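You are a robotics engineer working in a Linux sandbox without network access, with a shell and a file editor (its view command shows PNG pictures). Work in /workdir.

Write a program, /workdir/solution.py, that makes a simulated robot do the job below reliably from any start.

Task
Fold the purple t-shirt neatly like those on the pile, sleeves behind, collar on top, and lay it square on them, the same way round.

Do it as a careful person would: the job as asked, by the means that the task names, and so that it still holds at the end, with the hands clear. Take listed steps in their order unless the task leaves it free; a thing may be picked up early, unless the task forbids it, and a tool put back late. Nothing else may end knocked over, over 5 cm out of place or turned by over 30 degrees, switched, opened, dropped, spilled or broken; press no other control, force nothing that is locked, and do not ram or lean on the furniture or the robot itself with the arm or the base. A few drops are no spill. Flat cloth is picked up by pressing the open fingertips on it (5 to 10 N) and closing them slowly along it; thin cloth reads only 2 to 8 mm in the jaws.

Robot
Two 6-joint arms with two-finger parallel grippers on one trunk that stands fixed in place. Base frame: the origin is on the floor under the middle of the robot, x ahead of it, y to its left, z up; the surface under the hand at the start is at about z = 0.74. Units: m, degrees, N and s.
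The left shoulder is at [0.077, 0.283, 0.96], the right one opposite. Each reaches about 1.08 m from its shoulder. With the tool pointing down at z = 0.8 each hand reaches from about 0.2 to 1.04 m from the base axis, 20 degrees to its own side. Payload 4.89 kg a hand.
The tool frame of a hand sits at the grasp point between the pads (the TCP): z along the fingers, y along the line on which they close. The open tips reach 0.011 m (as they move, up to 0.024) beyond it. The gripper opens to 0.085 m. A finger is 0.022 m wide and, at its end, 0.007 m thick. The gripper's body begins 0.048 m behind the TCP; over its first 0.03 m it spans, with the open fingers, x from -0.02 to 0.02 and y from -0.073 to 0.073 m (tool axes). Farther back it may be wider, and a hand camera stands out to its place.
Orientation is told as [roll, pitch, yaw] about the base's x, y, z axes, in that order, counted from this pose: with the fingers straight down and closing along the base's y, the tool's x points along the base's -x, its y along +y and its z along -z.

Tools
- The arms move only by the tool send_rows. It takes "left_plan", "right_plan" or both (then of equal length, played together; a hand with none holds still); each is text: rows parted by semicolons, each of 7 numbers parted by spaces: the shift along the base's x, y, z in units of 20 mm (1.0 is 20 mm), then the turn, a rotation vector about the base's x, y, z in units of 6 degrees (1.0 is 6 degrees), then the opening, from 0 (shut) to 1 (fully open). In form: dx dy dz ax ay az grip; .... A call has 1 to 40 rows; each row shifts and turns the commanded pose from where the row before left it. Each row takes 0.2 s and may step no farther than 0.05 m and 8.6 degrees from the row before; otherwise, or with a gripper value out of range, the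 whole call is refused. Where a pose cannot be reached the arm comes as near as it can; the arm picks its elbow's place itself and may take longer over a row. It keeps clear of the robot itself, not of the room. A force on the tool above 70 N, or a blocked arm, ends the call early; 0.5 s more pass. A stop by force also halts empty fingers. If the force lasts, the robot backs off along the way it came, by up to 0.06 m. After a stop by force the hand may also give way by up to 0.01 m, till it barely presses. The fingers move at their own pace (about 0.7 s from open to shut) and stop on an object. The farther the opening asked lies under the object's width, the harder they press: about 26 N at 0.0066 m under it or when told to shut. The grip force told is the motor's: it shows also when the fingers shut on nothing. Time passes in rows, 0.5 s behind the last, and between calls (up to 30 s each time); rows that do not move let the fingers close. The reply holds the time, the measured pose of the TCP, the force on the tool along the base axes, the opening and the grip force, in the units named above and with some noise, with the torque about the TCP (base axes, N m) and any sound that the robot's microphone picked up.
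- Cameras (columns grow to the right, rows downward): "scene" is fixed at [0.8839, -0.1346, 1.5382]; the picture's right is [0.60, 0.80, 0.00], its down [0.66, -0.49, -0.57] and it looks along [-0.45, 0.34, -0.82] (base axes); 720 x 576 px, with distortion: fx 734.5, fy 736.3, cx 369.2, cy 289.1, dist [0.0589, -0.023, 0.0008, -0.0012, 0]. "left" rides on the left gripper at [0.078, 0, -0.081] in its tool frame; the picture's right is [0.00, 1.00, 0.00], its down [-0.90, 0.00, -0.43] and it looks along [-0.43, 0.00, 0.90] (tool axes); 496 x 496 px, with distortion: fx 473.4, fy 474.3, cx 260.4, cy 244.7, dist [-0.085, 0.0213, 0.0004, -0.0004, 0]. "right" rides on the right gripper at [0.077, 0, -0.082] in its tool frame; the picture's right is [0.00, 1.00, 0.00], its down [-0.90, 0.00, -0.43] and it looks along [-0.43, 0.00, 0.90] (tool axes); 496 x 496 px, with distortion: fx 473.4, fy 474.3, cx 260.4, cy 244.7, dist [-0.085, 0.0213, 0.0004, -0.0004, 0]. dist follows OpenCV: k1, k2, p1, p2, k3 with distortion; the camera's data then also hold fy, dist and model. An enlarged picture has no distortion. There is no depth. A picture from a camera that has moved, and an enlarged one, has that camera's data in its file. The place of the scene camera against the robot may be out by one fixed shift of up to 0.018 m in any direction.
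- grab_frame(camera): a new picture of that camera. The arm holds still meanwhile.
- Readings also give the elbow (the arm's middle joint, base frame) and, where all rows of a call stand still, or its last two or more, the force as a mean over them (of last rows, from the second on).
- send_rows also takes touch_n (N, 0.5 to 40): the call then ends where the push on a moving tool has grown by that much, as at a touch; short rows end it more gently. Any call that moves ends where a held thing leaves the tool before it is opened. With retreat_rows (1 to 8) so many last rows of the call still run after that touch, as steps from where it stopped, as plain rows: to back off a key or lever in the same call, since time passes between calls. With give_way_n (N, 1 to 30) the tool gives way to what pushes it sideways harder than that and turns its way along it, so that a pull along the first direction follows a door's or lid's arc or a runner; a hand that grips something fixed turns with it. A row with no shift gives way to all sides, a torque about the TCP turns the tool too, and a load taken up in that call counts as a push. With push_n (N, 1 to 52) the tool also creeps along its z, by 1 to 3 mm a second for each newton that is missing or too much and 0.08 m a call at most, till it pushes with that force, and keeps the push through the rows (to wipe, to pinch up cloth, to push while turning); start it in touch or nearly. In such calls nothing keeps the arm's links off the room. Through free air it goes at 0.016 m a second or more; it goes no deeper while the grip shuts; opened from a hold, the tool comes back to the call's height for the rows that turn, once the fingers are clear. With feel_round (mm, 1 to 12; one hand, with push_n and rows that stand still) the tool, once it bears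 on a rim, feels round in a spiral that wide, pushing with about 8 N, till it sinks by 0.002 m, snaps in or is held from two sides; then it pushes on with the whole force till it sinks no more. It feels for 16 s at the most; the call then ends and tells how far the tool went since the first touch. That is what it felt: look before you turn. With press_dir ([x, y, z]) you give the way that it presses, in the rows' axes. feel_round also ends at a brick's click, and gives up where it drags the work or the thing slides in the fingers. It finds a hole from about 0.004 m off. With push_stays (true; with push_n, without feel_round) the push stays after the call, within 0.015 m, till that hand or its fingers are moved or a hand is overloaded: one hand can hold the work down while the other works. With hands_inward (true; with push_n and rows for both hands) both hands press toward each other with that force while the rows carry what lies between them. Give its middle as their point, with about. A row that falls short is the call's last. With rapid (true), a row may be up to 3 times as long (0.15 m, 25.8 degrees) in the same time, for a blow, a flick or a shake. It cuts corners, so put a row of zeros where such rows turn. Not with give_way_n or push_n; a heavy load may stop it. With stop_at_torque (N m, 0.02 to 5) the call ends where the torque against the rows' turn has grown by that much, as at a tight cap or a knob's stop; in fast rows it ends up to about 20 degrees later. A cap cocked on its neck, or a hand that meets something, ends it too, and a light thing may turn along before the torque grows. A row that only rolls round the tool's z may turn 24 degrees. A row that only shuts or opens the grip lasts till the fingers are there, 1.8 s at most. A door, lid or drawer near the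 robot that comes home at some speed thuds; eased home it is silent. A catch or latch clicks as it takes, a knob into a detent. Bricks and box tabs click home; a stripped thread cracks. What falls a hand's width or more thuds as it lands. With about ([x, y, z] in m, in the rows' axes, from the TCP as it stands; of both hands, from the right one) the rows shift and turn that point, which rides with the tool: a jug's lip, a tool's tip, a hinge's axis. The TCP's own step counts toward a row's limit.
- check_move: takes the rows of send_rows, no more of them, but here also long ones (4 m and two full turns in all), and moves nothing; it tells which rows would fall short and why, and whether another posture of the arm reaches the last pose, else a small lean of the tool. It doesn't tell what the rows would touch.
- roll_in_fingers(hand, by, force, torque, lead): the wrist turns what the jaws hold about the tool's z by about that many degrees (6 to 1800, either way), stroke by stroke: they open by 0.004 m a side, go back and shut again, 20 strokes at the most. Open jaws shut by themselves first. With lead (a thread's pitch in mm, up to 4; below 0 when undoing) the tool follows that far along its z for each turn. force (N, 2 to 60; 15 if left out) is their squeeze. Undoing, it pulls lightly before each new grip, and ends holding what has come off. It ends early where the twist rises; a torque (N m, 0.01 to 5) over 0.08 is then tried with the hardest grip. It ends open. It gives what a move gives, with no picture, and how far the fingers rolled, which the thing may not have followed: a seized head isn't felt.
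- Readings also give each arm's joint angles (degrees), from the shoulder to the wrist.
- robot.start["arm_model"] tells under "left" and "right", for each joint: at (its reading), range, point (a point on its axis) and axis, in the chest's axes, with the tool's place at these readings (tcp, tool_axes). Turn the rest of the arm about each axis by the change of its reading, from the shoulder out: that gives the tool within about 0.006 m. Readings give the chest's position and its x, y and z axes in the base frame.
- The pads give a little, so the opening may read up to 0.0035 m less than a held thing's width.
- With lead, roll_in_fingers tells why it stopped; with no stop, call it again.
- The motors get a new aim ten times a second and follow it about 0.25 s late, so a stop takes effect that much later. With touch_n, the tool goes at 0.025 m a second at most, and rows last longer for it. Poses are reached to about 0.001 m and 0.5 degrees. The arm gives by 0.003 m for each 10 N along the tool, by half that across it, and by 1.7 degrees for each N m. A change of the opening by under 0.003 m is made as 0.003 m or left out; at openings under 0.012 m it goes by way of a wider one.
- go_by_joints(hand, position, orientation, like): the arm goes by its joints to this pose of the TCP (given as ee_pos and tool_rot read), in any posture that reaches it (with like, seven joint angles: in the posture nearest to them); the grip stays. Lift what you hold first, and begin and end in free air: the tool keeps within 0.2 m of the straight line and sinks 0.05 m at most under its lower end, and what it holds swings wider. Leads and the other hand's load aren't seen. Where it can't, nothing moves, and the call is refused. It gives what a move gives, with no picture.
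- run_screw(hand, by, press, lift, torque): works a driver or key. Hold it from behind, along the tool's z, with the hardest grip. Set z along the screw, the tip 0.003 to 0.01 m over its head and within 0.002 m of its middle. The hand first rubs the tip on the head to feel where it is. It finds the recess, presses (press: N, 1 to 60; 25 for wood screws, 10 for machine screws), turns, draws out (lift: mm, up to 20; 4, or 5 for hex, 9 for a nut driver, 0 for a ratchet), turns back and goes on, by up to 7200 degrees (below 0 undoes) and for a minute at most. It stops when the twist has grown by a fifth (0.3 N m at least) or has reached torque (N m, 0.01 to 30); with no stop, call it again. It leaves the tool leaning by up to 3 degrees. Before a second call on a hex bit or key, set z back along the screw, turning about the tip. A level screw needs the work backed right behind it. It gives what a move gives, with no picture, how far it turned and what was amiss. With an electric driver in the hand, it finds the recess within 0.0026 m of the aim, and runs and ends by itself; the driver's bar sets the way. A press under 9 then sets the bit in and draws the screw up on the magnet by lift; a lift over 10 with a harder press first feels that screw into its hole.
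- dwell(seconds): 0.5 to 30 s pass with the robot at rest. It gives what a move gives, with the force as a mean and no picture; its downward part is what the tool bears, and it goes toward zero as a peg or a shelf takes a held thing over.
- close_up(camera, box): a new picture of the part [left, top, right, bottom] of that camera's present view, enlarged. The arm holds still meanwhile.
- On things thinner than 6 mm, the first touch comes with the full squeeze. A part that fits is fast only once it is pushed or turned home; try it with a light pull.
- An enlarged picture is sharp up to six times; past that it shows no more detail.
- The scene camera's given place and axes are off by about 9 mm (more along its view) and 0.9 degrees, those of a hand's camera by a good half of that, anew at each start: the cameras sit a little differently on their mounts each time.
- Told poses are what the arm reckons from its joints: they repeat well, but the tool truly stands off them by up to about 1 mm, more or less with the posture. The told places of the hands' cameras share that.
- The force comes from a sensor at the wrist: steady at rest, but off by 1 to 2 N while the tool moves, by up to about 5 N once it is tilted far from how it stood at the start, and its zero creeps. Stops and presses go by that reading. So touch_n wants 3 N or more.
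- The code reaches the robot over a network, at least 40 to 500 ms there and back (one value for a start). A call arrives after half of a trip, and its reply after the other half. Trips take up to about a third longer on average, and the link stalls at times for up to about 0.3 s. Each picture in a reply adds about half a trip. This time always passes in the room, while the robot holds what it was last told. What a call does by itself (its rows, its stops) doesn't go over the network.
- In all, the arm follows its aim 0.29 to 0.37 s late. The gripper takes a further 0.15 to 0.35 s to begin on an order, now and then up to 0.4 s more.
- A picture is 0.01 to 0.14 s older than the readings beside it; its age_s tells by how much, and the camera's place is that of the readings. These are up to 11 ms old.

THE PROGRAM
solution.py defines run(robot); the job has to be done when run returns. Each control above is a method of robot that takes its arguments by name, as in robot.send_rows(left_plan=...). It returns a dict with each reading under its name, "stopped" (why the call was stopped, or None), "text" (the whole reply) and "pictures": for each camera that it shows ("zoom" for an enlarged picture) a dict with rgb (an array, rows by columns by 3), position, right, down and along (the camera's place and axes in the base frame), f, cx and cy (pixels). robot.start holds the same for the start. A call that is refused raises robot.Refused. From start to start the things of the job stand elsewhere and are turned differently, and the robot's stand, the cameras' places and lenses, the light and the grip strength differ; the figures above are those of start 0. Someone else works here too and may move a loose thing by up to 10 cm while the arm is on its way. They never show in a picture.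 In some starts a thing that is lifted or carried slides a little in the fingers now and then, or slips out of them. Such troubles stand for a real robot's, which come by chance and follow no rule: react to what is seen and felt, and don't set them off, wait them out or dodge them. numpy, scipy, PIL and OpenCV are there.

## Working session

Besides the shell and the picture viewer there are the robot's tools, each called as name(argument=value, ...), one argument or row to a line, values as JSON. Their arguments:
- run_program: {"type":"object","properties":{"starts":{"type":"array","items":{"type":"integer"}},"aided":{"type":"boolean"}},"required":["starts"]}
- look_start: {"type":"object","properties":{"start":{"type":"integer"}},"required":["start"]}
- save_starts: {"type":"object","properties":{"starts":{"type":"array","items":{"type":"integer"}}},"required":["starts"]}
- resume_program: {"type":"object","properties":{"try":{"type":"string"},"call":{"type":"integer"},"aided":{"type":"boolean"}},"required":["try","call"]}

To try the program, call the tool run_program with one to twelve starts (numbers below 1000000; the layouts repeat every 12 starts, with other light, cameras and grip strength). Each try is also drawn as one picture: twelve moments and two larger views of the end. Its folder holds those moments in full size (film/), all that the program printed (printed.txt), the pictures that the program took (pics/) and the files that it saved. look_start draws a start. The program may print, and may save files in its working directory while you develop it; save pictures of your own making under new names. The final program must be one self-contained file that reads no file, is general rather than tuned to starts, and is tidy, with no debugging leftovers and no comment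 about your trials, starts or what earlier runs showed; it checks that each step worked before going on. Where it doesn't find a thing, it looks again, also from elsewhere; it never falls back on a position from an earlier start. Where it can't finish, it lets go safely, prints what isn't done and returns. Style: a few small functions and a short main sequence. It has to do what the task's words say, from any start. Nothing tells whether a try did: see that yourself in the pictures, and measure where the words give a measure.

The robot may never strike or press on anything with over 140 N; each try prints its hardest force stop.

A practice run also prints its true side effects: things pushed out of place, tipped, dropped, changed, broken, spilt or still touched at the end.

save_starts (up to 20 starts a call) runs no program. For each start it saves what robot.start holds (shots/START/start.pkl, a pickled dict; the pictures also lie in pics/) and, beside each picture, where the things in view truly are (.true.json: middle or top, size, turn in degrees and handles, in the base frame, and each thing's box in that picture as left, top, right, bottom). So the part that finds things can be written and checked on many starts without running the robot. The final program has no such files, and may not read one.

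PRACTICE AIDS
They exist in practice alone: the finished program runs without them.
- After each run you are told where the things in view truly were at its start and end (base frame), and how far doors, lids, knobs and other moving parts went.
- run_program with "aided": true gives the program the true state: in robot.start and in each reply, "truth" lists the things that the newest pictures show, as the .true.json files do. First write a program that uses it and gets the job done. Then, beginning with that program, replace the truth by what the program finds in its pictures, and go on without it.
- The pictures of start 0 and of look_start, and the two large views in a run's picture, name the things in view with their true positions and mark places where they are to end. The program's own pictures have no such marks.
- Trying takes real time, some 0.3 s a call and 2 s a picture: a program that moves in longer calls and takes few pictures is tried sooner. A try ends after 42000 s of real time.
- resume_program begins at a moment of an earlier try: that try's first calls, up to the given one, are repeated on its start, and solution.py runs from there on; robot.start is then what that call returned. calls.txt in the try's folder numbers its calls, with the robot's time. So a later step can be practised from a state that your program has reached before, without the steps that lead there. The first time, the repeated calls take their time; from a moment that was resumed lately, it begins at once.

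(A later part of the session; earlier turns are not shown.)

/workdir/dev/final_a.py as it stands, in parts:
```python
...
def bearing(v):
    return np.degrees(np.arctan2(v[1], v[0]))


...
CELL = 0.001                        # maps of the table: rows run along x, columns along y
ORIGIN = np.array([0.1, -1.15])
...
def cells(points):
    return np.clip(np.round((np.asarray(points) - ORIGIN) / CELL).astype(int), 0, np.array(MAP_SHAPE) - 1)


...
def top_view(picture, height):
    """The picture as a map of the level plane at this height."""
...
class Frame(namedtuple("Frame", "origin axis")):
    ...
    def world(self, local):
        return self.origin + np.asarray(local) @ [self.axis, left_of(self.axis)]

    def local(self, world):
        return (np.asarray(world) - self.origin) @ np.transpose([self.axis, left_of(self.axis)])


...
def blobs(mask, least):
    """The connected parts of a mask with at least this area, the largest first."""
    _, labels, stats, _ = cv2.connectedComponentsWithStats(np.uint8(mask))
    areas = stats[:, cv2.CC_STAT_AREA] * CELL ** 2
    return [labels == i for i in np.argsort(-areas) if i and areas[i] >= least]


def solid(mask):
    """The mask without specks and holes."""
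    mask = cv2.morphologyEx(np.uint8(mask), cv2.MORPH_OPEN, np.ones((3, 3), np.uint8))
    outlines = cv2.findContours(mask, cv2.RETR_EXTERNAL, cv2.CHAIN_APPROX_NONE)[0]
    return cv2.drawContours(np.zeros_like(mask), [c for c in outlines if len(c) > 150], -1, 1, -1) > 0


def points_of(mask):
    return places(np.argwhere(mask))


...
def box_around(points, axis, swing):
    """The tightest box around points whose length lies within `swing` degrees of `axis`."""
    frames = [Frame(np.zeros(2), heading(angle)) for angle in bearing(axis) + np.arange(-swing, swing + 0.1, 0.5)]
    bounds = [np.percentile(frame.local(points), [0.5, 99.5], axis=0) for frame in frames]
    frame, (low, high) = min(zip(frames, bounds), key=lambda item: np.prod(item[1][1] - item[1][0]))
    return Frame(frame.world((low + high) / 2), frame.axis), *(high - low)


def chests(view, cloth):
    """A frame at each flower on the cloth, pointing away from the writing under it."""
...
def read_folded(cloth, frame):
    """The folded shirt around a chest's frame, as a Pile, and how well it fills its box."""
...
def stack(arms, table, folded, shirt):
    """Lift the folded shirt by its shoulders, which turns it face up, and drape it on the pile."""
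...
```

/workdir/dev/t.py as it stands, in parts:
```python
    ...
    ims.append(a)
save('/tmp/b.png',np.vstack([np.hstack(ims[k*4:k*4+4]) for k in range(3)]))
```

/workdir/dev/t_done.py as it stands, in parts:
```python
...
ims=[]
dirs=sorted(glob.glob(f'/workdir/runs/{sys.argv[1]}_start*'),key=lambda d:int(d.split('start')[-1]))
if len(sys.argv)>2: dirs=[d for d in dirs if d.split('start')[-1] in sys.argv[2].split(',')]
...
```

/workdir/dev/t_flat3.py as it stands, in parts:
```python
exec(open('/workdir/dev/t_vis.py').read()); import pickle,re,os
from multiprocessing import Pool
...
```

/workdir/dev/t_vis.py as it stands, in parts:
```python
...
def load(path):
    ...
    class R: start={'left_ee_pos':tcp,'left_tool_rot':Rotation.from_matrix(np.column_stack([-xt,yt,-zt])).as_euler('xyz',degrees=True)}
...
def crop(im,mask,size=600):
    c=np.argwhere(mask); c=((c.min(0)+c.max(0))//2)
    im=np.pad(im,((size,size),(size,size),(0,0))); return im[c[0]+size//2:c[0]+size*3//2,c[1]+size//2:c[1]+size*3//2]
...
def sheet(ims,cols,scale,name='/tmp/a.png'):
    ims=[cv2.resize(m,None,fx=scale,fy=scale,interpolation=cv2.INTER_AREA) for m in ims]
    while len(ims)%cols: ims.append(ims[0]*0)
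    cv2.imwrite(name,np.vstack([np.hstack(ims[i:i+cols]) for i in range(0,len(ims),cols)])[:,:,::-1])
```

run_program(
  starts=[456,457,458,459,460,461,462,463,464,465,466,467],
)

```text
start 456: the program ran to its end; ended at 217 s after 113 calls; force stops 0; side effects: none; picture: runs/034_start456/film.png
truly, at the start (base frame, m): purple t-shirt middle [0.683, 0.095, 0.766], its own corners (two of the hem, then the upper outer ends) [[0.702, 0.094, 0.741], [0.652, 0.138, 0.741], [0.62, 0.166, 0.745], [0.768, 0.045, 0.741]], the middle of its top edge [0.647, 0.204, 0.741], 24% lying open; folded purple t-shirt middle [0.53, -0.288, 0.771], turned -84.0 degrees; folded purple t-shirt middle [0.542, -0.279, 0.75], turned -86.0 degrees
truly, at the end (base frame, m): purple t-shirt middle [0.514, -0.29, 0.797], its own corners (two of the hem, then the upper outer ends) [[0.604, -0.238, 0.794], [0.6, -0.294, 0.787], [0.511, -0.309, 0.79], [0.537, -0.234, 0.798]], the middle of its top edge [0.621, -0.271, 0.783], 25% lying open; folded purple t-shirt middle [0.53, -0.287, 0.771], turned -84.0 degrees; folded purple t-shirt middle [0.542, -0.279, 0.75], turned -86.0 degrees

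start 457: the program ran to its end; ended at 346 s after 157 calls; force stops 0; side effects: none; picture: runs/034_start457/film.png
truly, at the start (base frame, m): purple t-shirt middle [0.747, 0.122, 0.766], its own corners (two of the hem, then the upper outer ends) [[0.766, 0.124, 0.741], [0.711, 0.162, 0.741], [0.676, 0.185, 0.745], [0.838, 0.084, 0.741]], the middle of its top edge [0.698, 0.227, 0.741], 24% lying open; folded purple t-shirt middle [0.783, -0.168, 0.771], turned -57.0 degrees; folded purple t-shirt middle [0.788, -0.163, 0.75], turned -60.0 degrees
truly, at the end (base frame, m): purple t-shirt middle [0.759, -0.179, 0.798], its own corners (two of the hem, then the upper outer ends) [[0.816, -0.119, 0.793], [0.807, -0.179, 0.785], [0.783, -0.181, 0.784], [0.686, -0.141, 0.795]], the middle of its top edge [0.856, -0.122, 0.79], 26% lying open

start 458: the program ran to its end; ended at 236 s after 111 calls; force stops 0; side effects: none; picture: runs/034_start458/film.png
truly, at the start (base frame, m): purple t-shirt middle [0.566, -0.033, 0.766], its own corners (two of the hem, then the upper outer ends) [[0.582, -0.043, 0.741], [0.56, 0.02, 0.741], [0.545, 0.059, 0.745], [0.617, -0.118, 0.741]], the middle of its top edge [0.587, 0.08, 0.741], 24% lying open; folded purple t-shirt middle [0.516, -0.263, 0.771], turned -109.0 degrees; folded purple t-shirt middle [0.525, -0.26, 0.75], turned -112.0 degrees
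truly, at the end (base frame, m): purple t-shirt middle [0.505, -0.261, 0.795], its own corners (two of the hem, then the upper outer ends) [[0.602, -0.258, 0.788], [0.568, -0.319, 0.792], [0.499, -0.294, 0.791], [0.511, -0.274, 0.789]], the middle of its top edge [0.612, -0.307, 0.784], 29% lying open; folded purple t-shirt middle [0.516, -0.263, 0.771], turned -109.0 degrees; folded purple t-shirt middle [0.525, -0.26, 0.75], turned -112.0 degrees

start 459: the program ran to its end; ended at 243 s after 123 calls; force stops 0; side effects: none; picture: runs/034_start459/film.png
truly, at the start (base frame, m): purple t-shirt middle [0.67, 0.031, 0.766], its own corners (two of the hem, then the upper outer ends) [[0.686, 0.019, 0.741], [0.669, 0.084, 0.741], [0.658, 0.125, 0.745], [0.713, -0.058, 0.741]], the middle of its top edge [0.702, 0.141, 0.741], 24% lying open; folded purple t-shirt middle [0.626, -0.251, 0.771], turned -87.0 degrees; folded purple t-shirt middle [0.638, -0.245, 0.75], turned -89.0 degrees
truly, at the end (base frame, m): purple t-shirt middle [0.619, -0.252, 0.796], its own corners (two of the hem, then the upper outer ends) [[0.716, -0.212, 0.786], [0.69, -0.267, 0.788], [0.627, -0.283, 0.79], [0.601, -0.219, 0.789]], the middle of its top edge [0.729, -0.242, 0.787], 27% lying open

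start 460: the program ran to its end; ended at 376 s after 166 calls; force stops 0; side effects: none; picture: runs/034_start460/film.png
truly, at the start (base frame, m): purple t-shirt middle [0.604, 0.044, 0.766], its own corners (two of the hem, then the upper outer ends) [[0.623, 0.04, 0.741], [0.581, 0.092, 0.741], [0.554, 0.125, 0.745], [0.68, -0.019, 0.741]], the middle of its top edge [0.588, 0.158, 0.741], 24% lying open; folded purple t-shirt middle [0.567, -0.242, 0.771], turned -83.0 degrees; folded purple t-shirt middle [0.579, -0.233, 0.75], turned -86.0 degrees
truly, at the end (base frame, m): purple t-shirt middle [0.555, -0.244, 0.798], its own corners (two of the hem, then the upper outer ends) [[0.617, -0.207, 0.788], [0.605, -0.264, 0.785], [0.574, -0.302, 0.797], [0.598, -0.184, 0.796]], the middle of its top edge [0.662, -0.229, 0.787], 25% lying open; folded purple t-shirt middle [0.567, -0.242, 0.771], turned -83.0 degrees

start 461: the program ran to its end; ended at 267 s after 111 calls; force stops 0; side effects: none; picture: runs/034_start461/film.png
truly, at the start (base frame, m): purple t-shirt middle [0.587, -0.306, 0.766], its own corners (two of the hem, then the upper outer ends) [[0.606, -0.307, 0.741], [0.559, -0.26, 0.741], [0.528, -0.231, 0.745], [0.67, -0.36, 0.741]], the middle of its top edge [0.558, -0.194, 0.741], 24% lying open; folded purple t-shirt middle [0.512, -0.6, 0.771], turned -100.0 degrees; folded purple t-shirt middle [0.522, -0.602, 0.75], turned -103.0 degrees
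truly, at the end (base frame, m): purple t-shirt middle [0.51, -0.592, 0.794], its own corners (two of the hem, then the upper outer ends) [[0.595, -0.574, 0.788], [0.588, -0.646, 0.79], [0.508, -0.611, 0.789], [0.568, -0.594, 0.798]], the middle of its top edge [0.619, -0.617, 0.783], 28% lying open; folded purple t-shirt middle [0.512, -0.6, 0.771], turned -100.0 degrees

start 462: the program ran to its end; ended at 281 s after 122 calls; force stops 0; side effects: none; picture: runs/034_start462/film.png
truly, at the start (base frame, m): purple t-shirt middle [0.657, 0.128, 0.766], its own corners (two of the hem, then the upper outer ends) [[0.672, 0.116, 0.741], [0.659, 0.182, 0.741], [0.651, 0.223, 0.745], [0.695, 0.037, 0.741]], the middle of its top edge [0.696, 0.237, 0.741], 24% lying open; folded purple t-shirt middle [0.566, -0.235, 0.771], turned -103.0 degrees; folded purple t-shirt middle [0.576, -0.235, 0.75], turned -106.0 degrees
truly, at the end (base frame, m): purple t-shirt middle [0.551, -0.228, 0.795], its own corners (two of the hem, then the upper outer ends) [[0.635, -0.228, 0.793], [0.63, -0.264, 0.797], [0.556, -0.236, 0.788], [0.555, -0.191, 0.796]], the middle of its top edge [0.648, -0.255, 0.783], 27% lying open; folded purple t-shirt middle [0.566, -0.235, 0.771], turned -103.0 degrees

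start 463: the program ran to its end; ended at 270 s after 115 calls; force stops 0; side effects: none; picture: runs/034_start463/film.png
truly, at the start (base frame, m): purple t-shirt middle [0.681, 0.133, 0.766], its own corners (two of the hem, then the upper outer ends) [[0.699, 0.13, 0.741], [0.656, 0.181, 0.741], [0.629, 0.213, 0.745], [0.758, 0.072, 0.741]], the middle of its top edge [0.661, 0.247, 0.741], 24% lying open; folded purple t-shirt middle [0.59, -0.363, 0.771], turned -66.0 degrees; folded purple t-shirt middle [0.597, -0.357, 0.75], turned -69.0 degrees
truly, at the end (base frame, m): purple t-shirt middle [0.581, -0.372, 0.796], its own corners (two of the hem, then the upper outer ends) [[0.654, -0.34, 0.791], [0.654, -0.354, 0.798], [0.573, -0.383, 0.802], [0.633, -0.375, 0.798]], the middle of its top edge [0.678, -0.337, 0.783], 25% lying open; folded purple t-shirt middle [0.59, -0.363, 0.771], turned -66.0 degrees; folded purple t-shirt middle [0.597, -0.357, 0.75], turned -69.0 degrees

start 464: the program ran to its end; ended at 255 s after 126 calls; force stops 0; side effects: none; picture: runs/034_start464/film.png
truly, at the start (base frame, m): purple t-shirt middle [0.484, -0.038, 0.766], its own corners (two of the hem, then the upper outer ends) [[0.5, -0.048, 0.741], [0.478, 0.015, 0.741], [0.463, 0.054, 0.745], [0.535, -0.123, 0.741]], the middle of its top edge [0.505, 0.075, 0.741], 24% lying open; folded purple t-shirt middle [0.384, -0.368, 0.771], turned -114.0 degrees; folded purple t-shirt middle [0.393, -0.363, 0.75], turned -116.0 degrees
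truly, at the end (base frame, m): purple t-shirt middle [0.369, -0.361, 0.795], its own corners (two of the hem, then the upper outer ends) [[0.463, -0.363, 0.792], [0.424, -0.42, 0.786], [0.366, -0.409, 0.793], [0.415, -0.321, 0.791]], the middle of its top edge [0.477, -0.405, 0.783], 28% lying open; folded purple t-shirt middle [0.385, -0.368, 0.771], turned -113.0 degrees; folded purple t-shirt middle [0.394, -0.363, 0.75], turned -116.0 degrees
Draping the shirt again: stopped in row 5 (left hand): the held thing left the tool; the commanded pose is now the measured one.

start 465: the program ran to its end; ended at 571 s after 228 calls; force stops 0; side effects: none; picture: runs/034_start465/film.png
truly, at the start (base frame, m): purple t-shirt middle [0.675, 0.068, 0.766], its own corners (two of the hem, then the upper outer ends) [[0.692, 0.06, 0.741], [0.663, 0.12, 0.741], [0.645, 0.158, 0.745], [0.734, -0.011, 0.741]], the middle of its top edge [0.685, 0.183, 0.741], 24% lying open; folded purple t-shirt middle [0.576, -0.186, 0.771], turned -56.0 degrees; folded purple t-shirt middle [0.58, -0.18, 0.75], turned -58.0 degrees
truly, at the end (base frame, m): purple t-shirt middle [0.568, -0.192, 0.795], its own corners (two of the hem, then the upper outer ends) [[0.627, -0.129, 0.791], [0.66, -0.155, 0.787], [0.572, -0.214, 0.79], [0.543, -0.182, 0.789]], the middle of its top edge [0.667, -0.135, 0.783], 26% lying open
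Starting over: a fold is not neat.

start 466: the program ran to its end; ended at 230 s after 113 calls; force stops 0; side effects: none; picture: runs/034_start466/film.png
truly, at the start (base frame, m): purple t-shirt middle [0.593, 0.093, 0.766], its own corners (two of the hem, then the upper outer ends) [[0.611, 0.087, 0.741], [0.574, 0.143, 0.741], [0.551, 0.178, 0.745], [0.662, 0.023, 0.741]], the middle of its top edge [0.587, 0.208, 0.741], 24% lying open; folded purple t-shirt middle [0.507, -0.298, 0.771], turned -87.0 degrees; folded purple t-shirt middle [0.518, -0.292, 0.75], turned -90.0 degrees
truly, at the end (base frame, m): purple t-shirt middle [0.494, -0.296, 0.795], its own corners (two of the hem, then the upper outer ends) [[0.579, -0.269, 0.792], [0.585, -0.325, 0.794], [0.503, -0.325, 0.791], [0.498, -0.279, 0.792]], the middle of its top edge [0.61, -0.289, 0.783], 27% lying open; folded purple t-shirt middle [0.512, -0.298, 0.771], turned -86.0 degrees; folded purple t-shirt middle [0.524, -0.291, 0.75], turned -89.0 degrees

start 467: the program ran to its end; ended at 237 s after 108 calls; force stops 0; side effects: none; picture: runs/034_start467/film.png
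truly, at the start (base frame, m): purple t-shirt middle [0.638, -0.04, 0.766], its own corners (two of the hem, then the upper outer ends) [[0.657, -0.04, 0.741], [0.606, 0.003, 0.741], [0.574, 0.03, 0.745], [0.724, -0.088, 0.741]], the middle of its top edge [0.6, 0.069, 0.741], 24% lying open; folded purple t-shirt middle [0.618, -0.321, 0.771], turned -80.0 degrees; folded purple t-shirt middle [0.629, -0.309, 0.75], turned -83.0 degrees
truly, at the end (base frame, m): purple t-shirt middle [0.606, -0.322, 0.795], its own corners (two of the hem, then the upper outer ends) [[0.691, -0.283, 0.794], [0.696, -0.335, 0.79], [0.606, -0.347, 0.791], [0.591, -0.297, 0.789]], the middle of its top edge [0.719, -0.31, 0.783], 27% lying open; folded purple t-shirt middle [0.618, -0.321, 0.771], turned -80.0 degrees
```

```bash
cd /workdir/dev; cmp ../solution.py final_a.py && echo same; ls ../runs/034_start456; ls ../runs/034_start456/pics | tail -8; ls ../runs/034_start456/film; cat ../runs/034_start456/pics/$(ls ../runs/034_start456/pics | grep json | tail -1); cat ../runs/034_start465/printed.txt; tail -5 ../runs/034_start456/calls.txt
```

```text
same
calls.txt
film
film.png
pics
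printed.txt
solution.py
125_right.json
125_right.png
127_right.json
127_right.png
133_right.json
133_right.png
135_right.json
135_right.png
00_0s.png
01_13s.png
02_35s.png
03_51s.png
04_70s.png
05_81s.png
06_104s.png
07_116s.png
08_144s.png
09_164s.png
10_201s.png
11_217s.png
{"position": [0.5112, -0.287, 1.1898], "right": [-0.0003, 1.0, -0.0026], "down": [0.9989, 0.0004, 0.0464], "along": [0.0464, -0.0026, -0.9989], "f": 473.4, "cx": 260.4, "cy": 244.7, "fy": 474.3, "dist": [-0.085, 0.0213, 0.0004, -0.0004, 0], "model": "radial", "age_s": 0.049}Starting over: a fold is not neat.
109 210.3 s send_rows
110 210.4 s grab_frame
111 213.1 s send_rows
112 215.1 s send_rows
113 216.9 s send_rows
```

View /workdir/runs/034_start456/film.png

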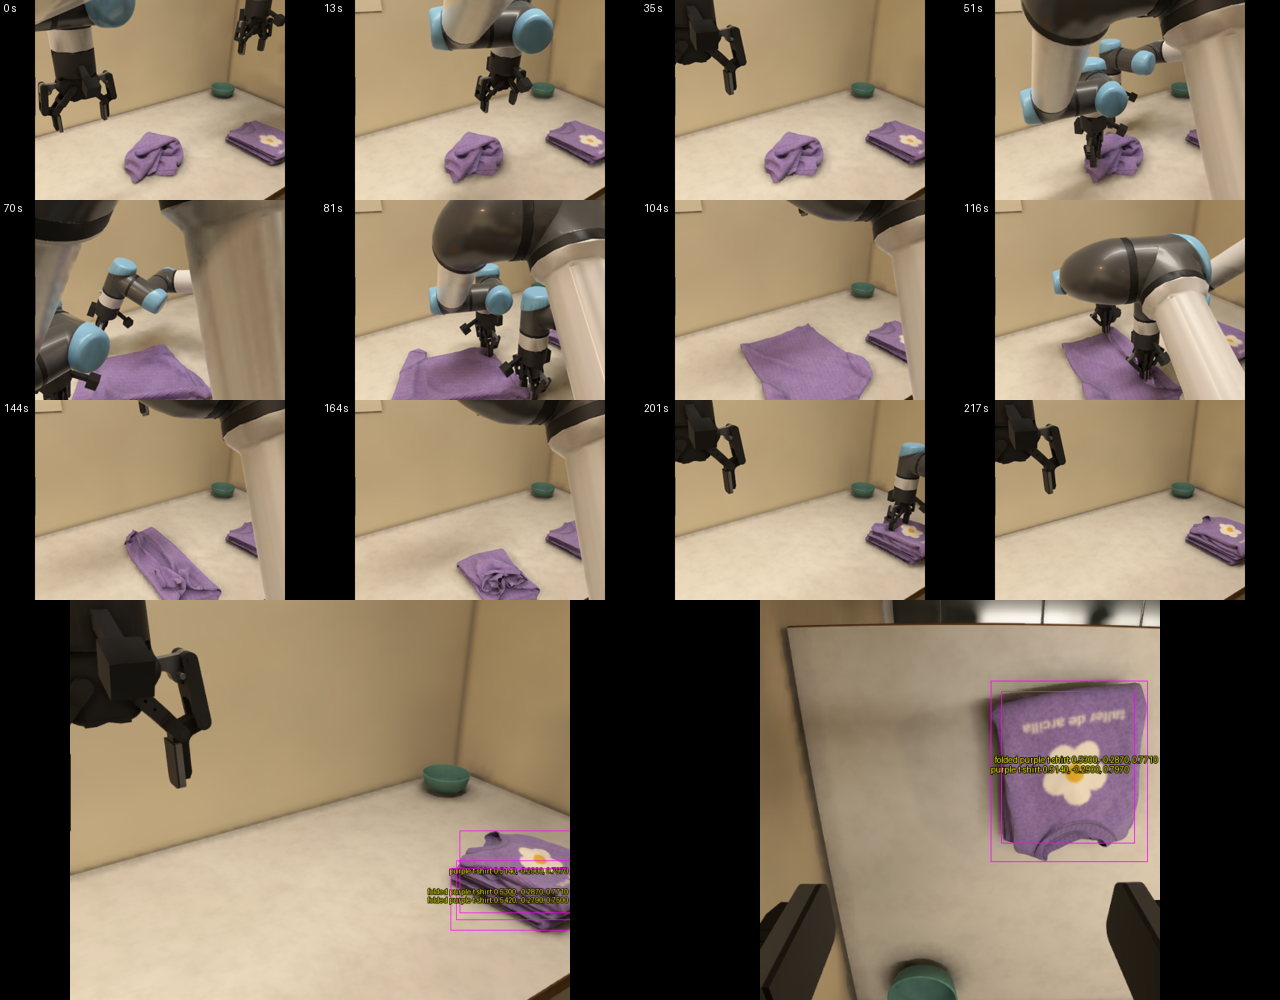

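```bash
cd /workdir/dev; cat > t_judge.py <<'E'
"""t_judge.py RUN : final top view against the bare pile seen from the same pose (works for unaided runs)"""
exec(open('/workdir/dev/t_vis.py').read())
PILE={0:(.530,-.288,-84),1:(.783,-.168,-57),2:(.516,-.263,-109),3:(.626,-.251,-87),4:(.567,-.242,-83),5:(.512,-.6,-100),6:(.566,-.235,-103),7:(.59,-.363,-66),8:(.384,-.368,-114),9:(.576,-.186,-56),10:(.507,-.298,-87),11:(.618,-.321,-80)}
ims=[]
for d in sorted(glob.glob(f'/workdir/runs/{sys.argv[1]}_start*')):
    k=int(d.split('start')[-1]); x,y,a=PILE[k%12]
    fs=sorted(glob.glob(d+'/pics/*_right.json'),key=lambda f:int(f.split('/')[-1].split('_')[0])); last=load(fs[-1][:-5])
    first=next(f for f in fs[7:] if np.linalg.norm(np.array(json.load(open(f))['position'])-last['position'])<0.012)
    P0=load(first[:-5]); m0=max(blobs(solid(top_view(P0,0.778).purple),0.01),key=lambda b:b[tuple(cells((x,y)))])
    pile=read_folded(m0,next(chests(top_view(P0,0.778),m0)))[0]; F=pile.frame
    v=top_view(last,0.797); m=max(blobs(solid(v.purple),0.01),key=lambda b:b[tuple(cells((x,y)))])
    box,L,W=box_around(points_of(m)[::3],F.axis,12); loc=F.local(points_of(m)); lo,hi=np.percentile(loc,[0.5,99.5],axis=0); half=np.array([pile.length,pile.width])/2
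    out=(abs(box.local(points_of(m)))-(L/2,W/2)).max()
    print(k,'size %3d x %3d (pile %3d x %3d) turn %4.1f | edges near %3d far %3d right %3d left %3d | beyond own box %2d fill %.3f'%(L*1e3,W*1e3,pile.length*1e3,pile.width*1e3,bearing(box.axis)-bearing(F.axis),(-lo[0]-half[0])*1e3,(hi[0]-half[0])*1e3,(-lo[1]-half[1])*1e3,(hi[1]-half[1])*1e3,out*1e3,m.sum()*1e-6/L/W))
    g=np.stack(np.meshgrid(np.arange(0.15,-0.14,-0.0005),np.arange(0.13,-0.13,-0.0005),indexing='ij'),-1)
    c=np.float32((F.world(g)-ORIGIN)/CELL); im=cv2.remap(v.rgb,c[...,1],c[...,0],cv2.INTER_CUBIC)
    im=np.uint8(np.clip(np.float32(im)*(125/np.median(im[200:440,160:400].mean(2))),0,255))
    cv2.rectangle(im,(260-189,300-229),(260+189,300+229),(255,0,0),2); cv2.putText(im,str(k),(4,30),0,1,(255,0,0),2); ims.append(im)
sheet(ims,4,0.85)
E
python3 t_judge.py 034; python3 - <<'E'
import numpy as np
PILE={0:(.530,-.288,-84),1:(.783,-.168,-57),2:(.516,-.263,-109),3:(.626,-.251,-87),4:(.567,-.242,-83),5:(.512,-.6,-100),6:(.566,-.235,-103),7:(.59,-.363,-66),8:(.384,-.368,-114),9:(.576,-.186,-56),10:(.507,-.298,-87),11:(.618,-.321,-80)}
D={456:([.514,-.29,.797],[.621,-.271,.783]),457:([.759,-.179,.798],[.856,-.122,.79]),458:([.505,-.261,.795],[.612,-.307,.784]),459:([.619,-.252,.796],[.729,-.242,.787]),460:([.555,-.244,.798],[.662,-.229,.787]),461:([.51,-.592,.794],[.619,-.617,.783]),462:([.551,-.228,.795],[.648,-.255,.783]),463:([.581,-.372,.796],[.678,-.337,.783]),464:([.369,-.361,.795],[.477,-.405,.783]),465:([.568,-.192,.795],[.667,-.135,.783]),466:([.494,-.296,.795],[.61,-.289,.783]),467:([.606,-.322,.795],[.719,-.31,.783])}
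for k,(m,n) in D.items():
    x,y,a=PILE[k%12]; a=np.radians(a+90); R=np.array([[np.cos(a),np.sin(a)],[-np.sin(a),np.cos(a)]])
    print(k,'true middle',np.round(R@(np.array(m[:2])-(x,y))*1e3),'z',m[2],'true neck',np.round(R@(np.array(n[:2])-(x,y))*1e3))
E
```

```text
456 size 215 x 172 (pile 209 x 175) turn  3.0 | edges near   7 far   0 right   2 left  -3 | beyond own box 10 fill 0.991
457 size 205 x 186 (pile 206 x 174) turn -2.5 | edges near   3 far  -3 right   6 left   5 | beyond own box  9 fill 0.971
458 size 218 x 198 (pile 211 x 177) turn -2.5 | edges near   4 far   3 right   8 left  13 | beyond own box 11 fill 0.992
459 size 203 x 193 (pile 207 x 174) turn  2.5 | edges near  -5 far   2 right  12 left   8 | beyond own box  7 fill 1.000
460 size 215 x 182 (pile 215 x 180) turn -2.5 | edges near   2 far   0 right   1 left   2 | beyond own box  9 fill 0.987
461 size 216 x 194 (pile 212 x 177) turn -2.0 | edges near  -4 far   8 right   0 left  17 | beyond own box 11 fill 0.987
462 size 215 x 188 (pile 210 x 176) turn  3.0 | edges near   9 far  -3 right   7 left   6 | beyond own box  7 fill 0.993
463 size 218 x 179 (pile 213 x 179) turn  2.0 | edges near   3 far   3 right   4 left  -3 | beyond own box 10 fill 0.986
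464 size 220 x 182 (pile 211 x 178) turn  1.0 | edges near   9 far   0 right   0 left   3 | beyond own box  8 fill 1.000
465 size 210 x 175 (pile 208 x 174) turn  0.0 | edges near  -1 far   3 right   2 left  -1 | beyond own box  8 fill 1.001
466 size 222 x 183 (pile 215 x 180) turn  0.0 | edges near   3 far   3 right   1 left   1 | beyond own box  9 fill 0.999
467 size 214 x 183 (pile 209 x 175) turn -1.5 | edges near   2 far   2 right   5 left   3 | beyond own box  7 fill 1.003
456 true middle [-16.  -0.] z 0.797 true neck [92.  7.]
457 true middle [-26.   4.] z 0.798 true neck [86. -1.]
458 true middle [-11.  -2.] z 0.795 true neck [105. -10.]
459 true middle [-7. -1.] z 0.796 true neck [103.   4.]
460 true middle [-12.  -1.] z 0.798 true neck [96.  1.]
461 true middle [-3.  8.] z 0.794 true neck [108.   2.]
462 true middle [-16.   3.] z 0.795 true neck [84. -1.]
463 true middle [-12.  -5.] z 0.796 true neck [ 91. -12.]
464 true middle [-17.   0.] z 0.795 true neck [100.   4.]
465 true middle [-10.  -1.] z 0.795 true neck [104.  -9.]
466 true middle [-13.   3.] z 0.795 true neck [103.   4.]
467 true middle [-12.   1.] z 0.795 true neck [101.  -7.]
```

View /tmp/a.png

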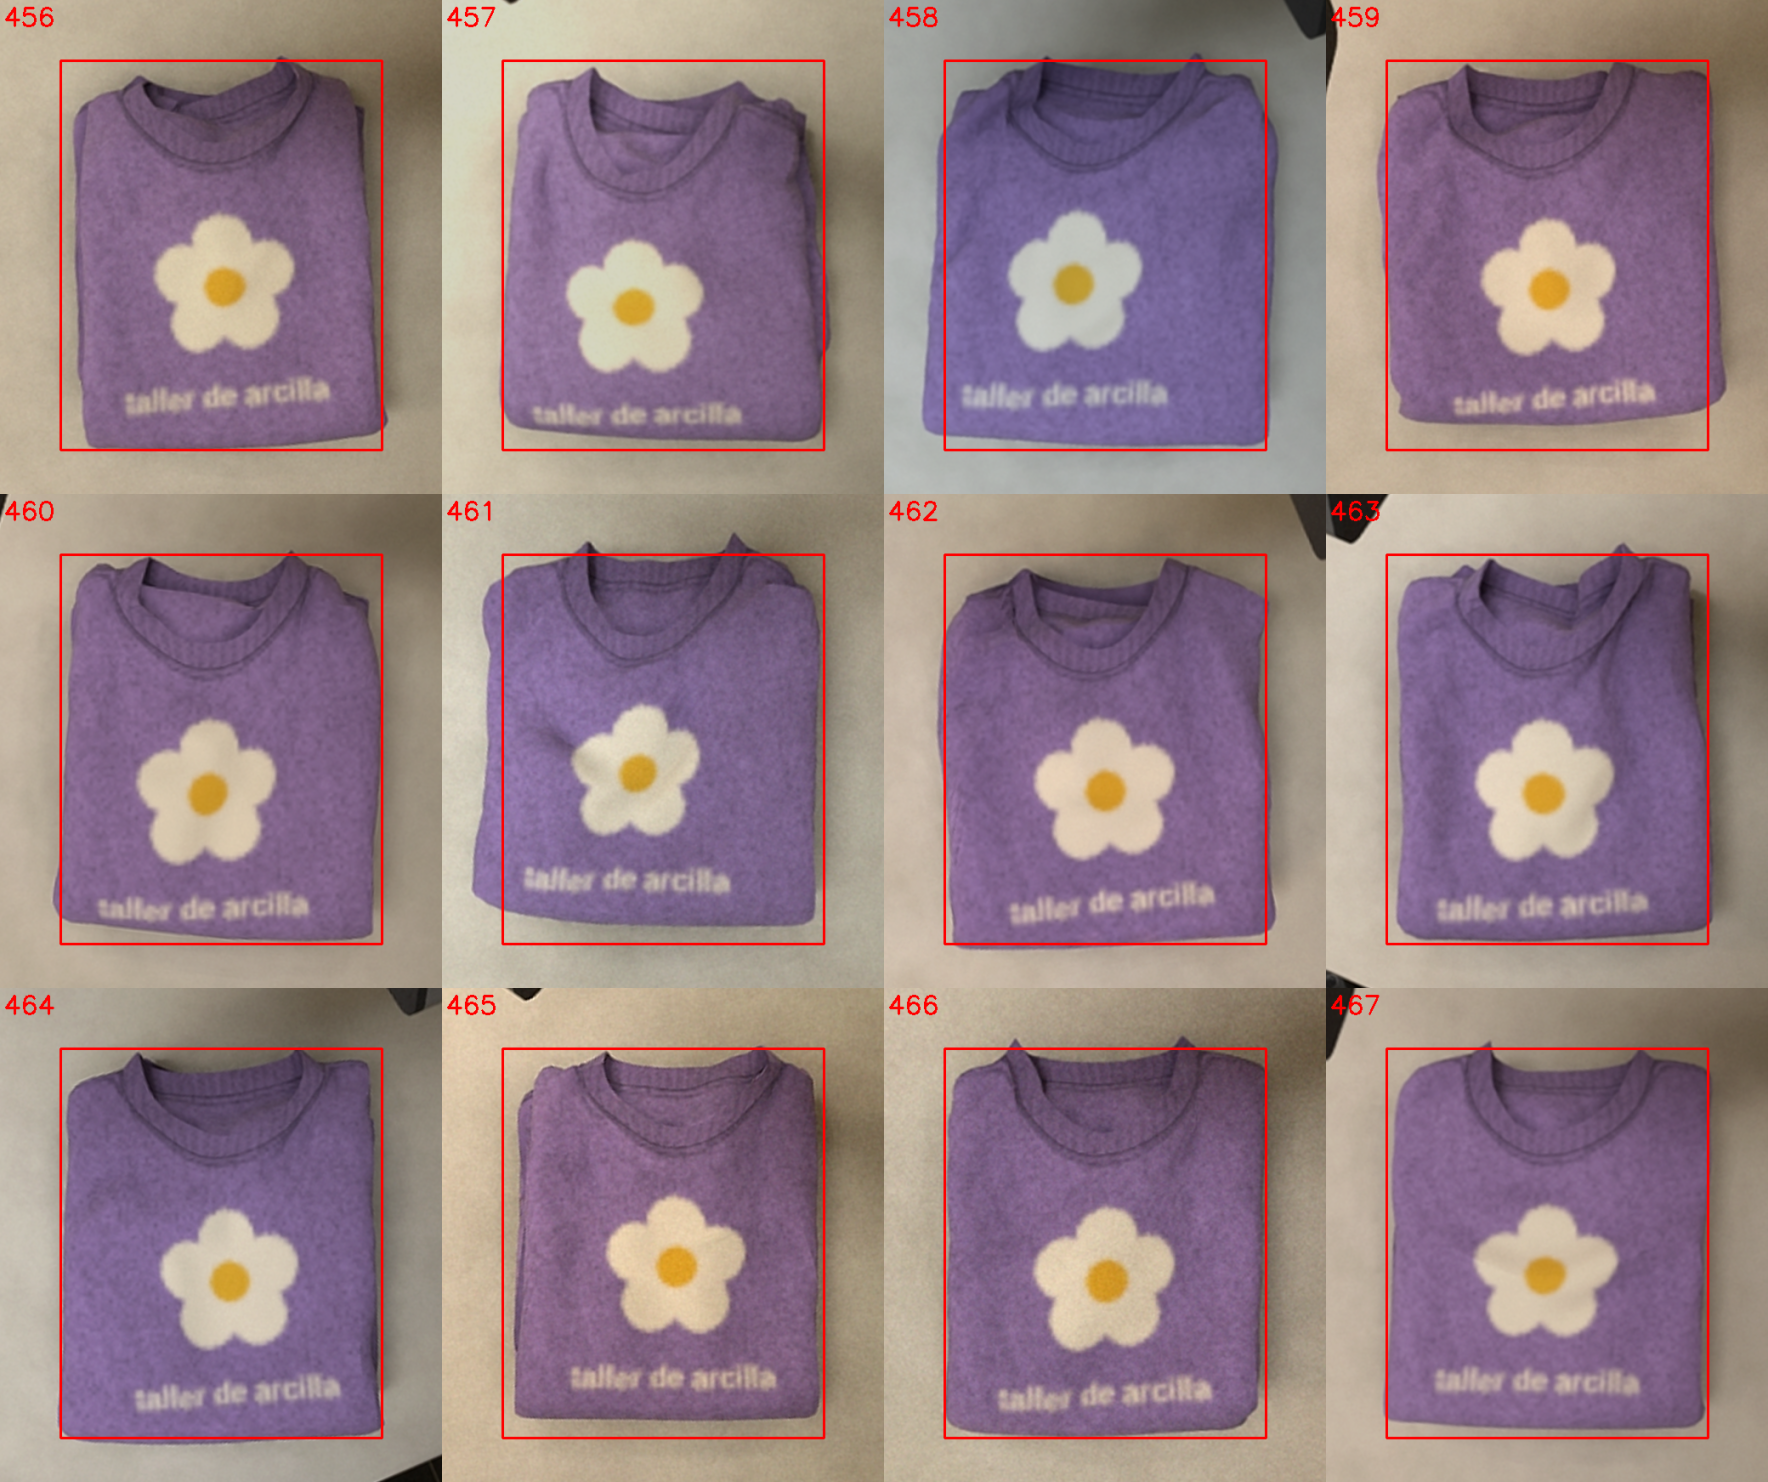

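```bash
cd /workdir/dev; python3 - <<'E'
exec(open('/workdir/dev/t_vis.py').read())
ims=[]
for d in sorted(glob.glob('/workdir/runs/034_start*')):
    fs=sorted(glob.glob(d+'/pics/*_right.png'),key=lambda f:int(f.split('/')[-1].split('_')[0]))
    for f,size in ((fs[-2],340),(sorted(glob.glob(d+'/film/*.png'))[-1],220)):
        im=cv2.imread(f)[:,:,::-1].copy(); l=np.log(cv2.GaussianBlur(np.float32(im),(0,0),1)+6); m=(l[...,0]+l[...,2]-2*l[...,1]>0.25)&(l[...,2]>l[...,0]-0.2)
        B=blobs(m,0.0005)
        im=cv2.resize(crop(im,B[0],size) if B else im,(380,380),interpolation=cv2.INTER_CUBIC); im=np.uint8(np.clip(im*1.25,0,255)); cv2.putText(im,d[-3:],(4,24),0,0.8,(255,0,0),2); ims.append(im)
sheet(ims,6,0.85)
ims=[]
for k in (464,465):
    d=f'/workdir/runs/034_start{k}'
    fs=sorted(glob.glob(d+'/pics/*.png'),key=lambda f:int(f.split('/')[-1].split('_')[0]))[18:]
    for f in fs:
        im=cv2.imread(f)[::-1,::-1,::-1].copy(); cv2.putText(im,f'{k} '+f.split('/')[-1][:-4],(4,34),0,1.1,(255,0,0),3); ims.append(im)
sheet(ims,10,0.38,'/tmp/b.png')
E
```

```text
(no output)
```

View /tmp/a.png

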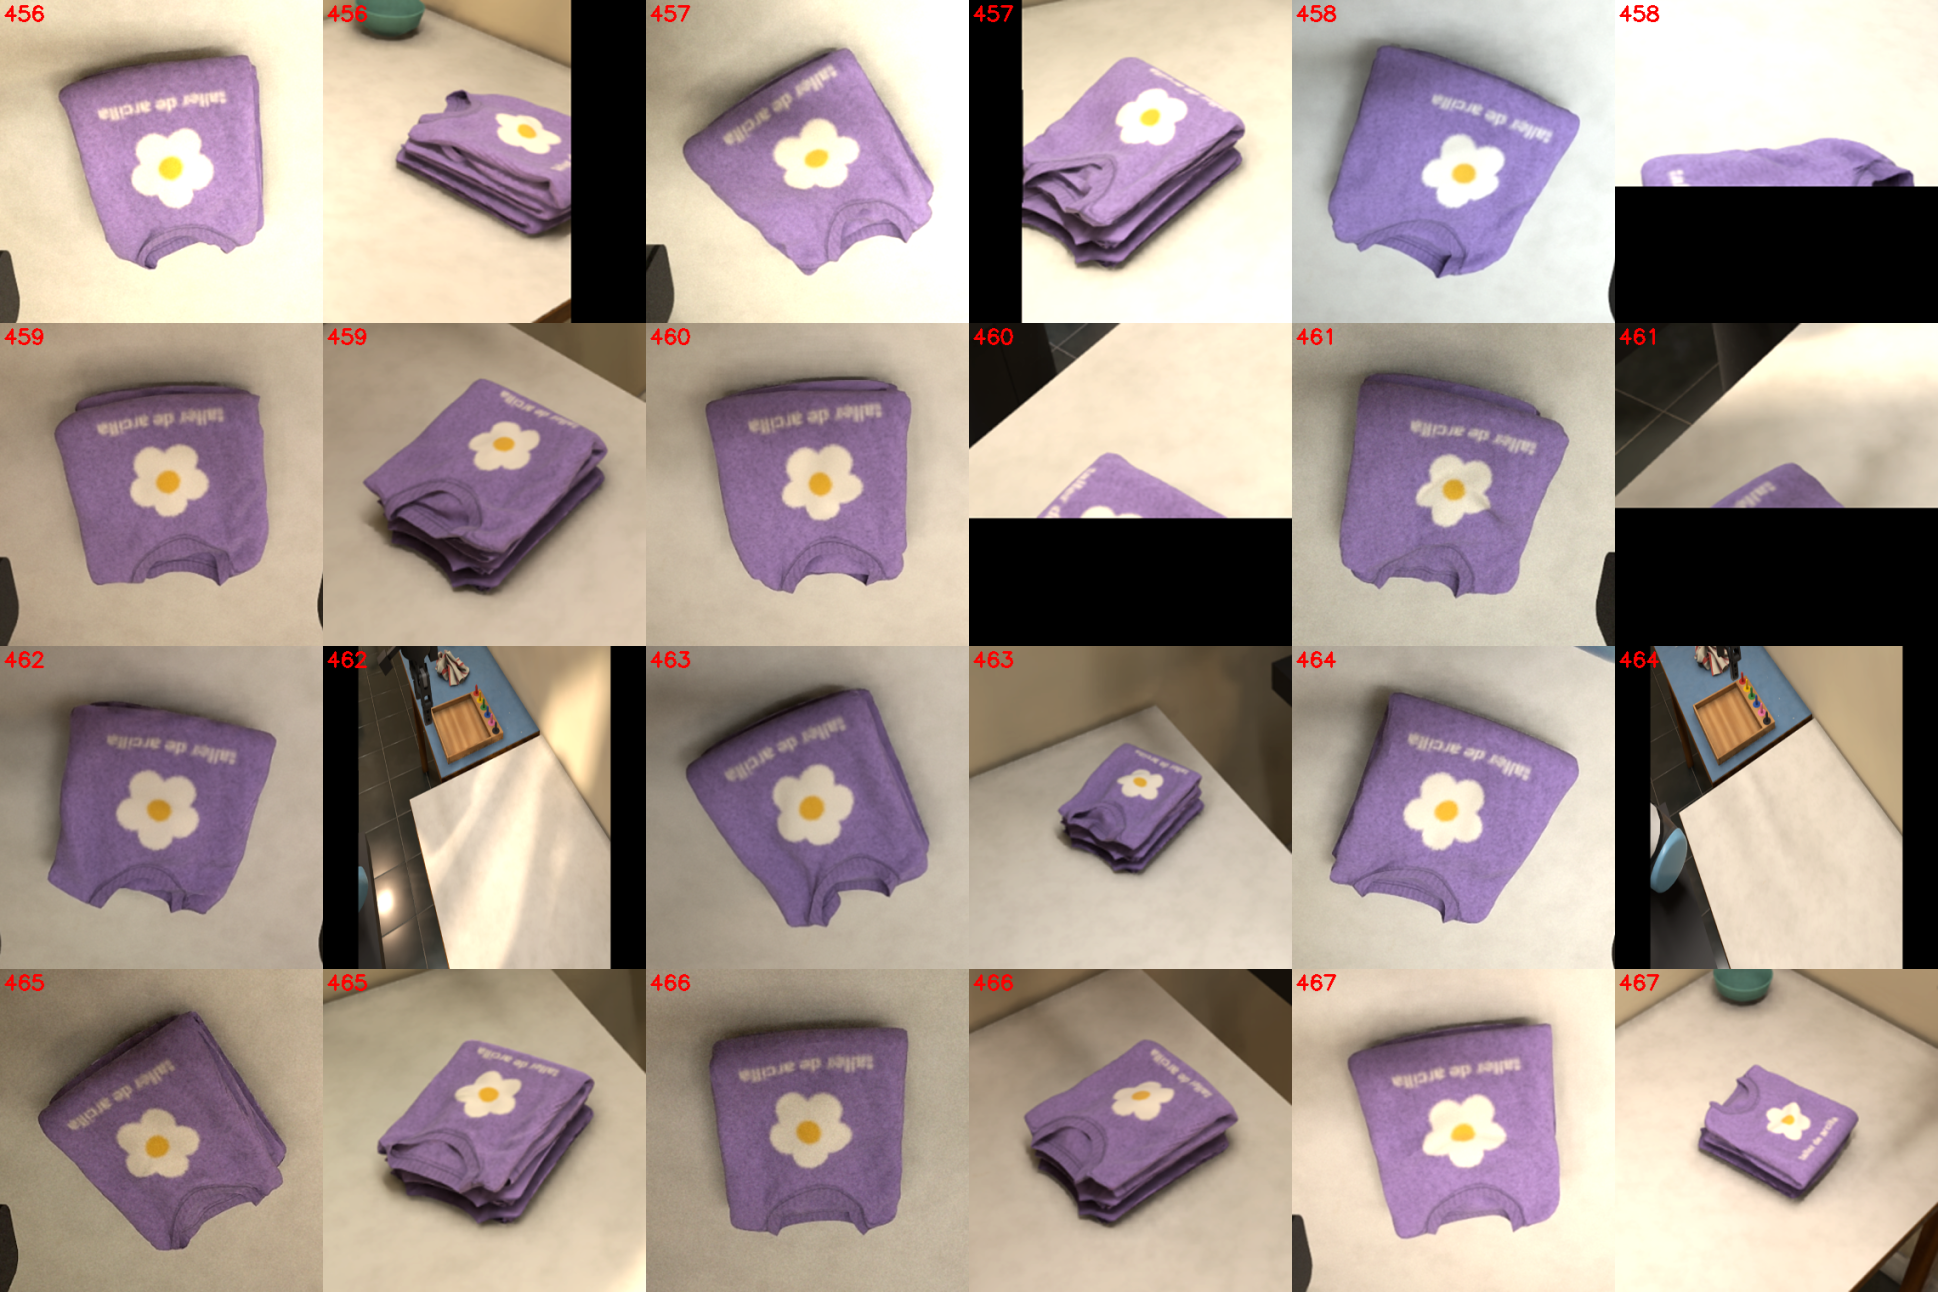

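View /tmp/b.png

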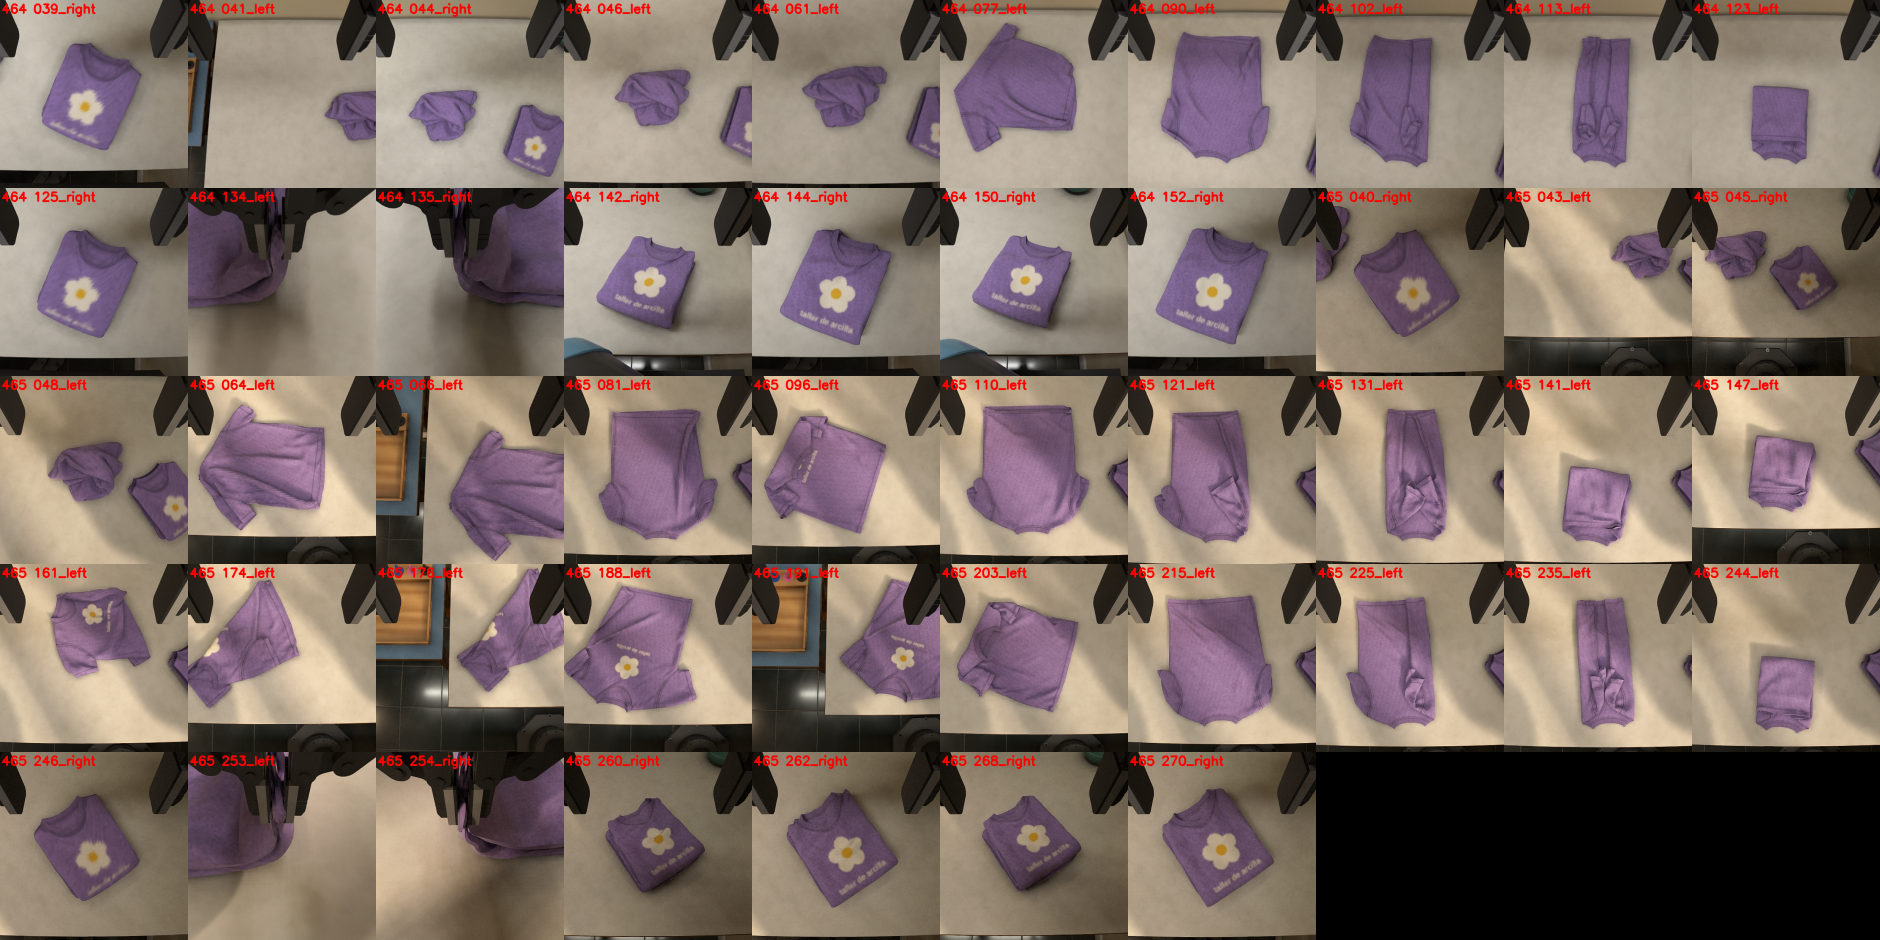

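```bash
cd /workdir/dev; python3 - <<'E'
import glob,json,re,numpy as np
n=0; hits=[]
for d in sorted(glob.glob('/workdir/runs/0*_start*')):
    fs=sorted(glob.glob(d+'/v[0-9]*.json'))
    pile=[]; heap=[]
    for f in fs:
        try: T=json.load(open(f)).get('truth') or []
        except Exception: continue
        for t in T:
            if t['name']=='folded purple t-shirt' and t['centre'][2]>0.765: pile.append((f.split('/')[-1][:-5],t['centre'][:2]))
            if t['name']=='purple t-shirt' and '_init_' in f: heap.append((f.split('/')[-1][:-5],t['centre'][:2]))
    if len(pile)>3:
        n+=1
        for name,s in (('pile',pile),('heap',heap)):
            if s:
                m=np.linalg.norm(np.array([c for _,c in s])-s[0][1],axis=1)
                if m.max()>0.02: hits.append((d.split('/')[-1],name,round(float(m.max()),3),s[int(np.argmax(m>0.02))][0]))
print(n,'runs with truth'); [print(h) for h in hits]
E
cmp ../solution.py ../runs/034_start456/solution.py && echo "solution.py is the tested file"; grep -n "open(\|print(\|note\|#" ../solution.py | cut -c1-170
```

```text
solution.py is the tested file
17:TIPS = 0.024        # how far nearly shut fingertips reach beyond the TCP
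18:STROKE = 0.085      # opening of the jaws at grip 1
19:REACH = 0.805       # longest distance from shoulder to wrist that is asked of an arm
20:TRIES = 4           # of the whole job
21:ROUNDS = 22         # of looking at the loose shirt and draping it, over all tries
44:# ------------------------------------------------------------------ arms
92:        p[2] = max(p[2], TABLE + 0.0016 * (lean - 40))      # keeps the hand's camera off the table
159:# ------------------------------------------------------------------ cameras
161:CELL = 0.001                        # maps of the table: rows run along x, columns along y
220:    magenta -= np.percentile(magenta[free & (green >= np.percentile(green[free], 70))], 30)     # the light's own cast
275:# ------------------------------------------------------------------ shapes on the table
380:# ------------------------------------------------------------------ reading the loose shirt
459:# ------------------------------------------------------------------ looking
607:# ------------------------------------------------------------------ handling cloth
609:OPENING = 0.038     # with which the fingertips are set on thin cloth
671:    grip, shifts = (0.65, (0.023, 0.023)) if thick else (0.3, (0.011, 0.011))    # many layers need room to unroll
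713:# ------------------------------------------------------------------ spreading
727:    end = 0.46 + 0.085 * run.axis[1]    # across the table there is room to drag tucked corners out
845:            print(f"Draping the shirt again: {mishap}.")
851:# ------------------------------------------------------------------ folding
901:    else:   # the second sleeve comes to lie on the first, and the left arm passes over the right one
908:    lean = np.clip(1.5 * grasps["left"].pose[4], 0, 34)     # keeps the right wrist under the left forearm
930:                 for below in (0.39, 0.07))     # the strip's middle line at the hem and at the shoulders
936:    along = max(along, top - 0.083)     # the hem has to be within the bite of the fingers that lift the shoulders
964:# ------------------------------------------------------------------ stacking
973:    lean = leaned(hand, landing)[4:6] @ left_of(pile.axis)      # a lean that the pile needs is taken from the start
1055:    way = np.clip(np.arange(-9, 7) * 0.004, 0, 0.016)       # stands still until the push has built up
1094:            print(f"Starting over: {mishap}.")
1102:        print(f"Not done: the shirt does not lie neatly folded on the pile ({mishap}).")Traceback (most recent call last):
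  File "<stdin>", line 10, in <module>
TypeError: string indices must be integers, not 'str'
```

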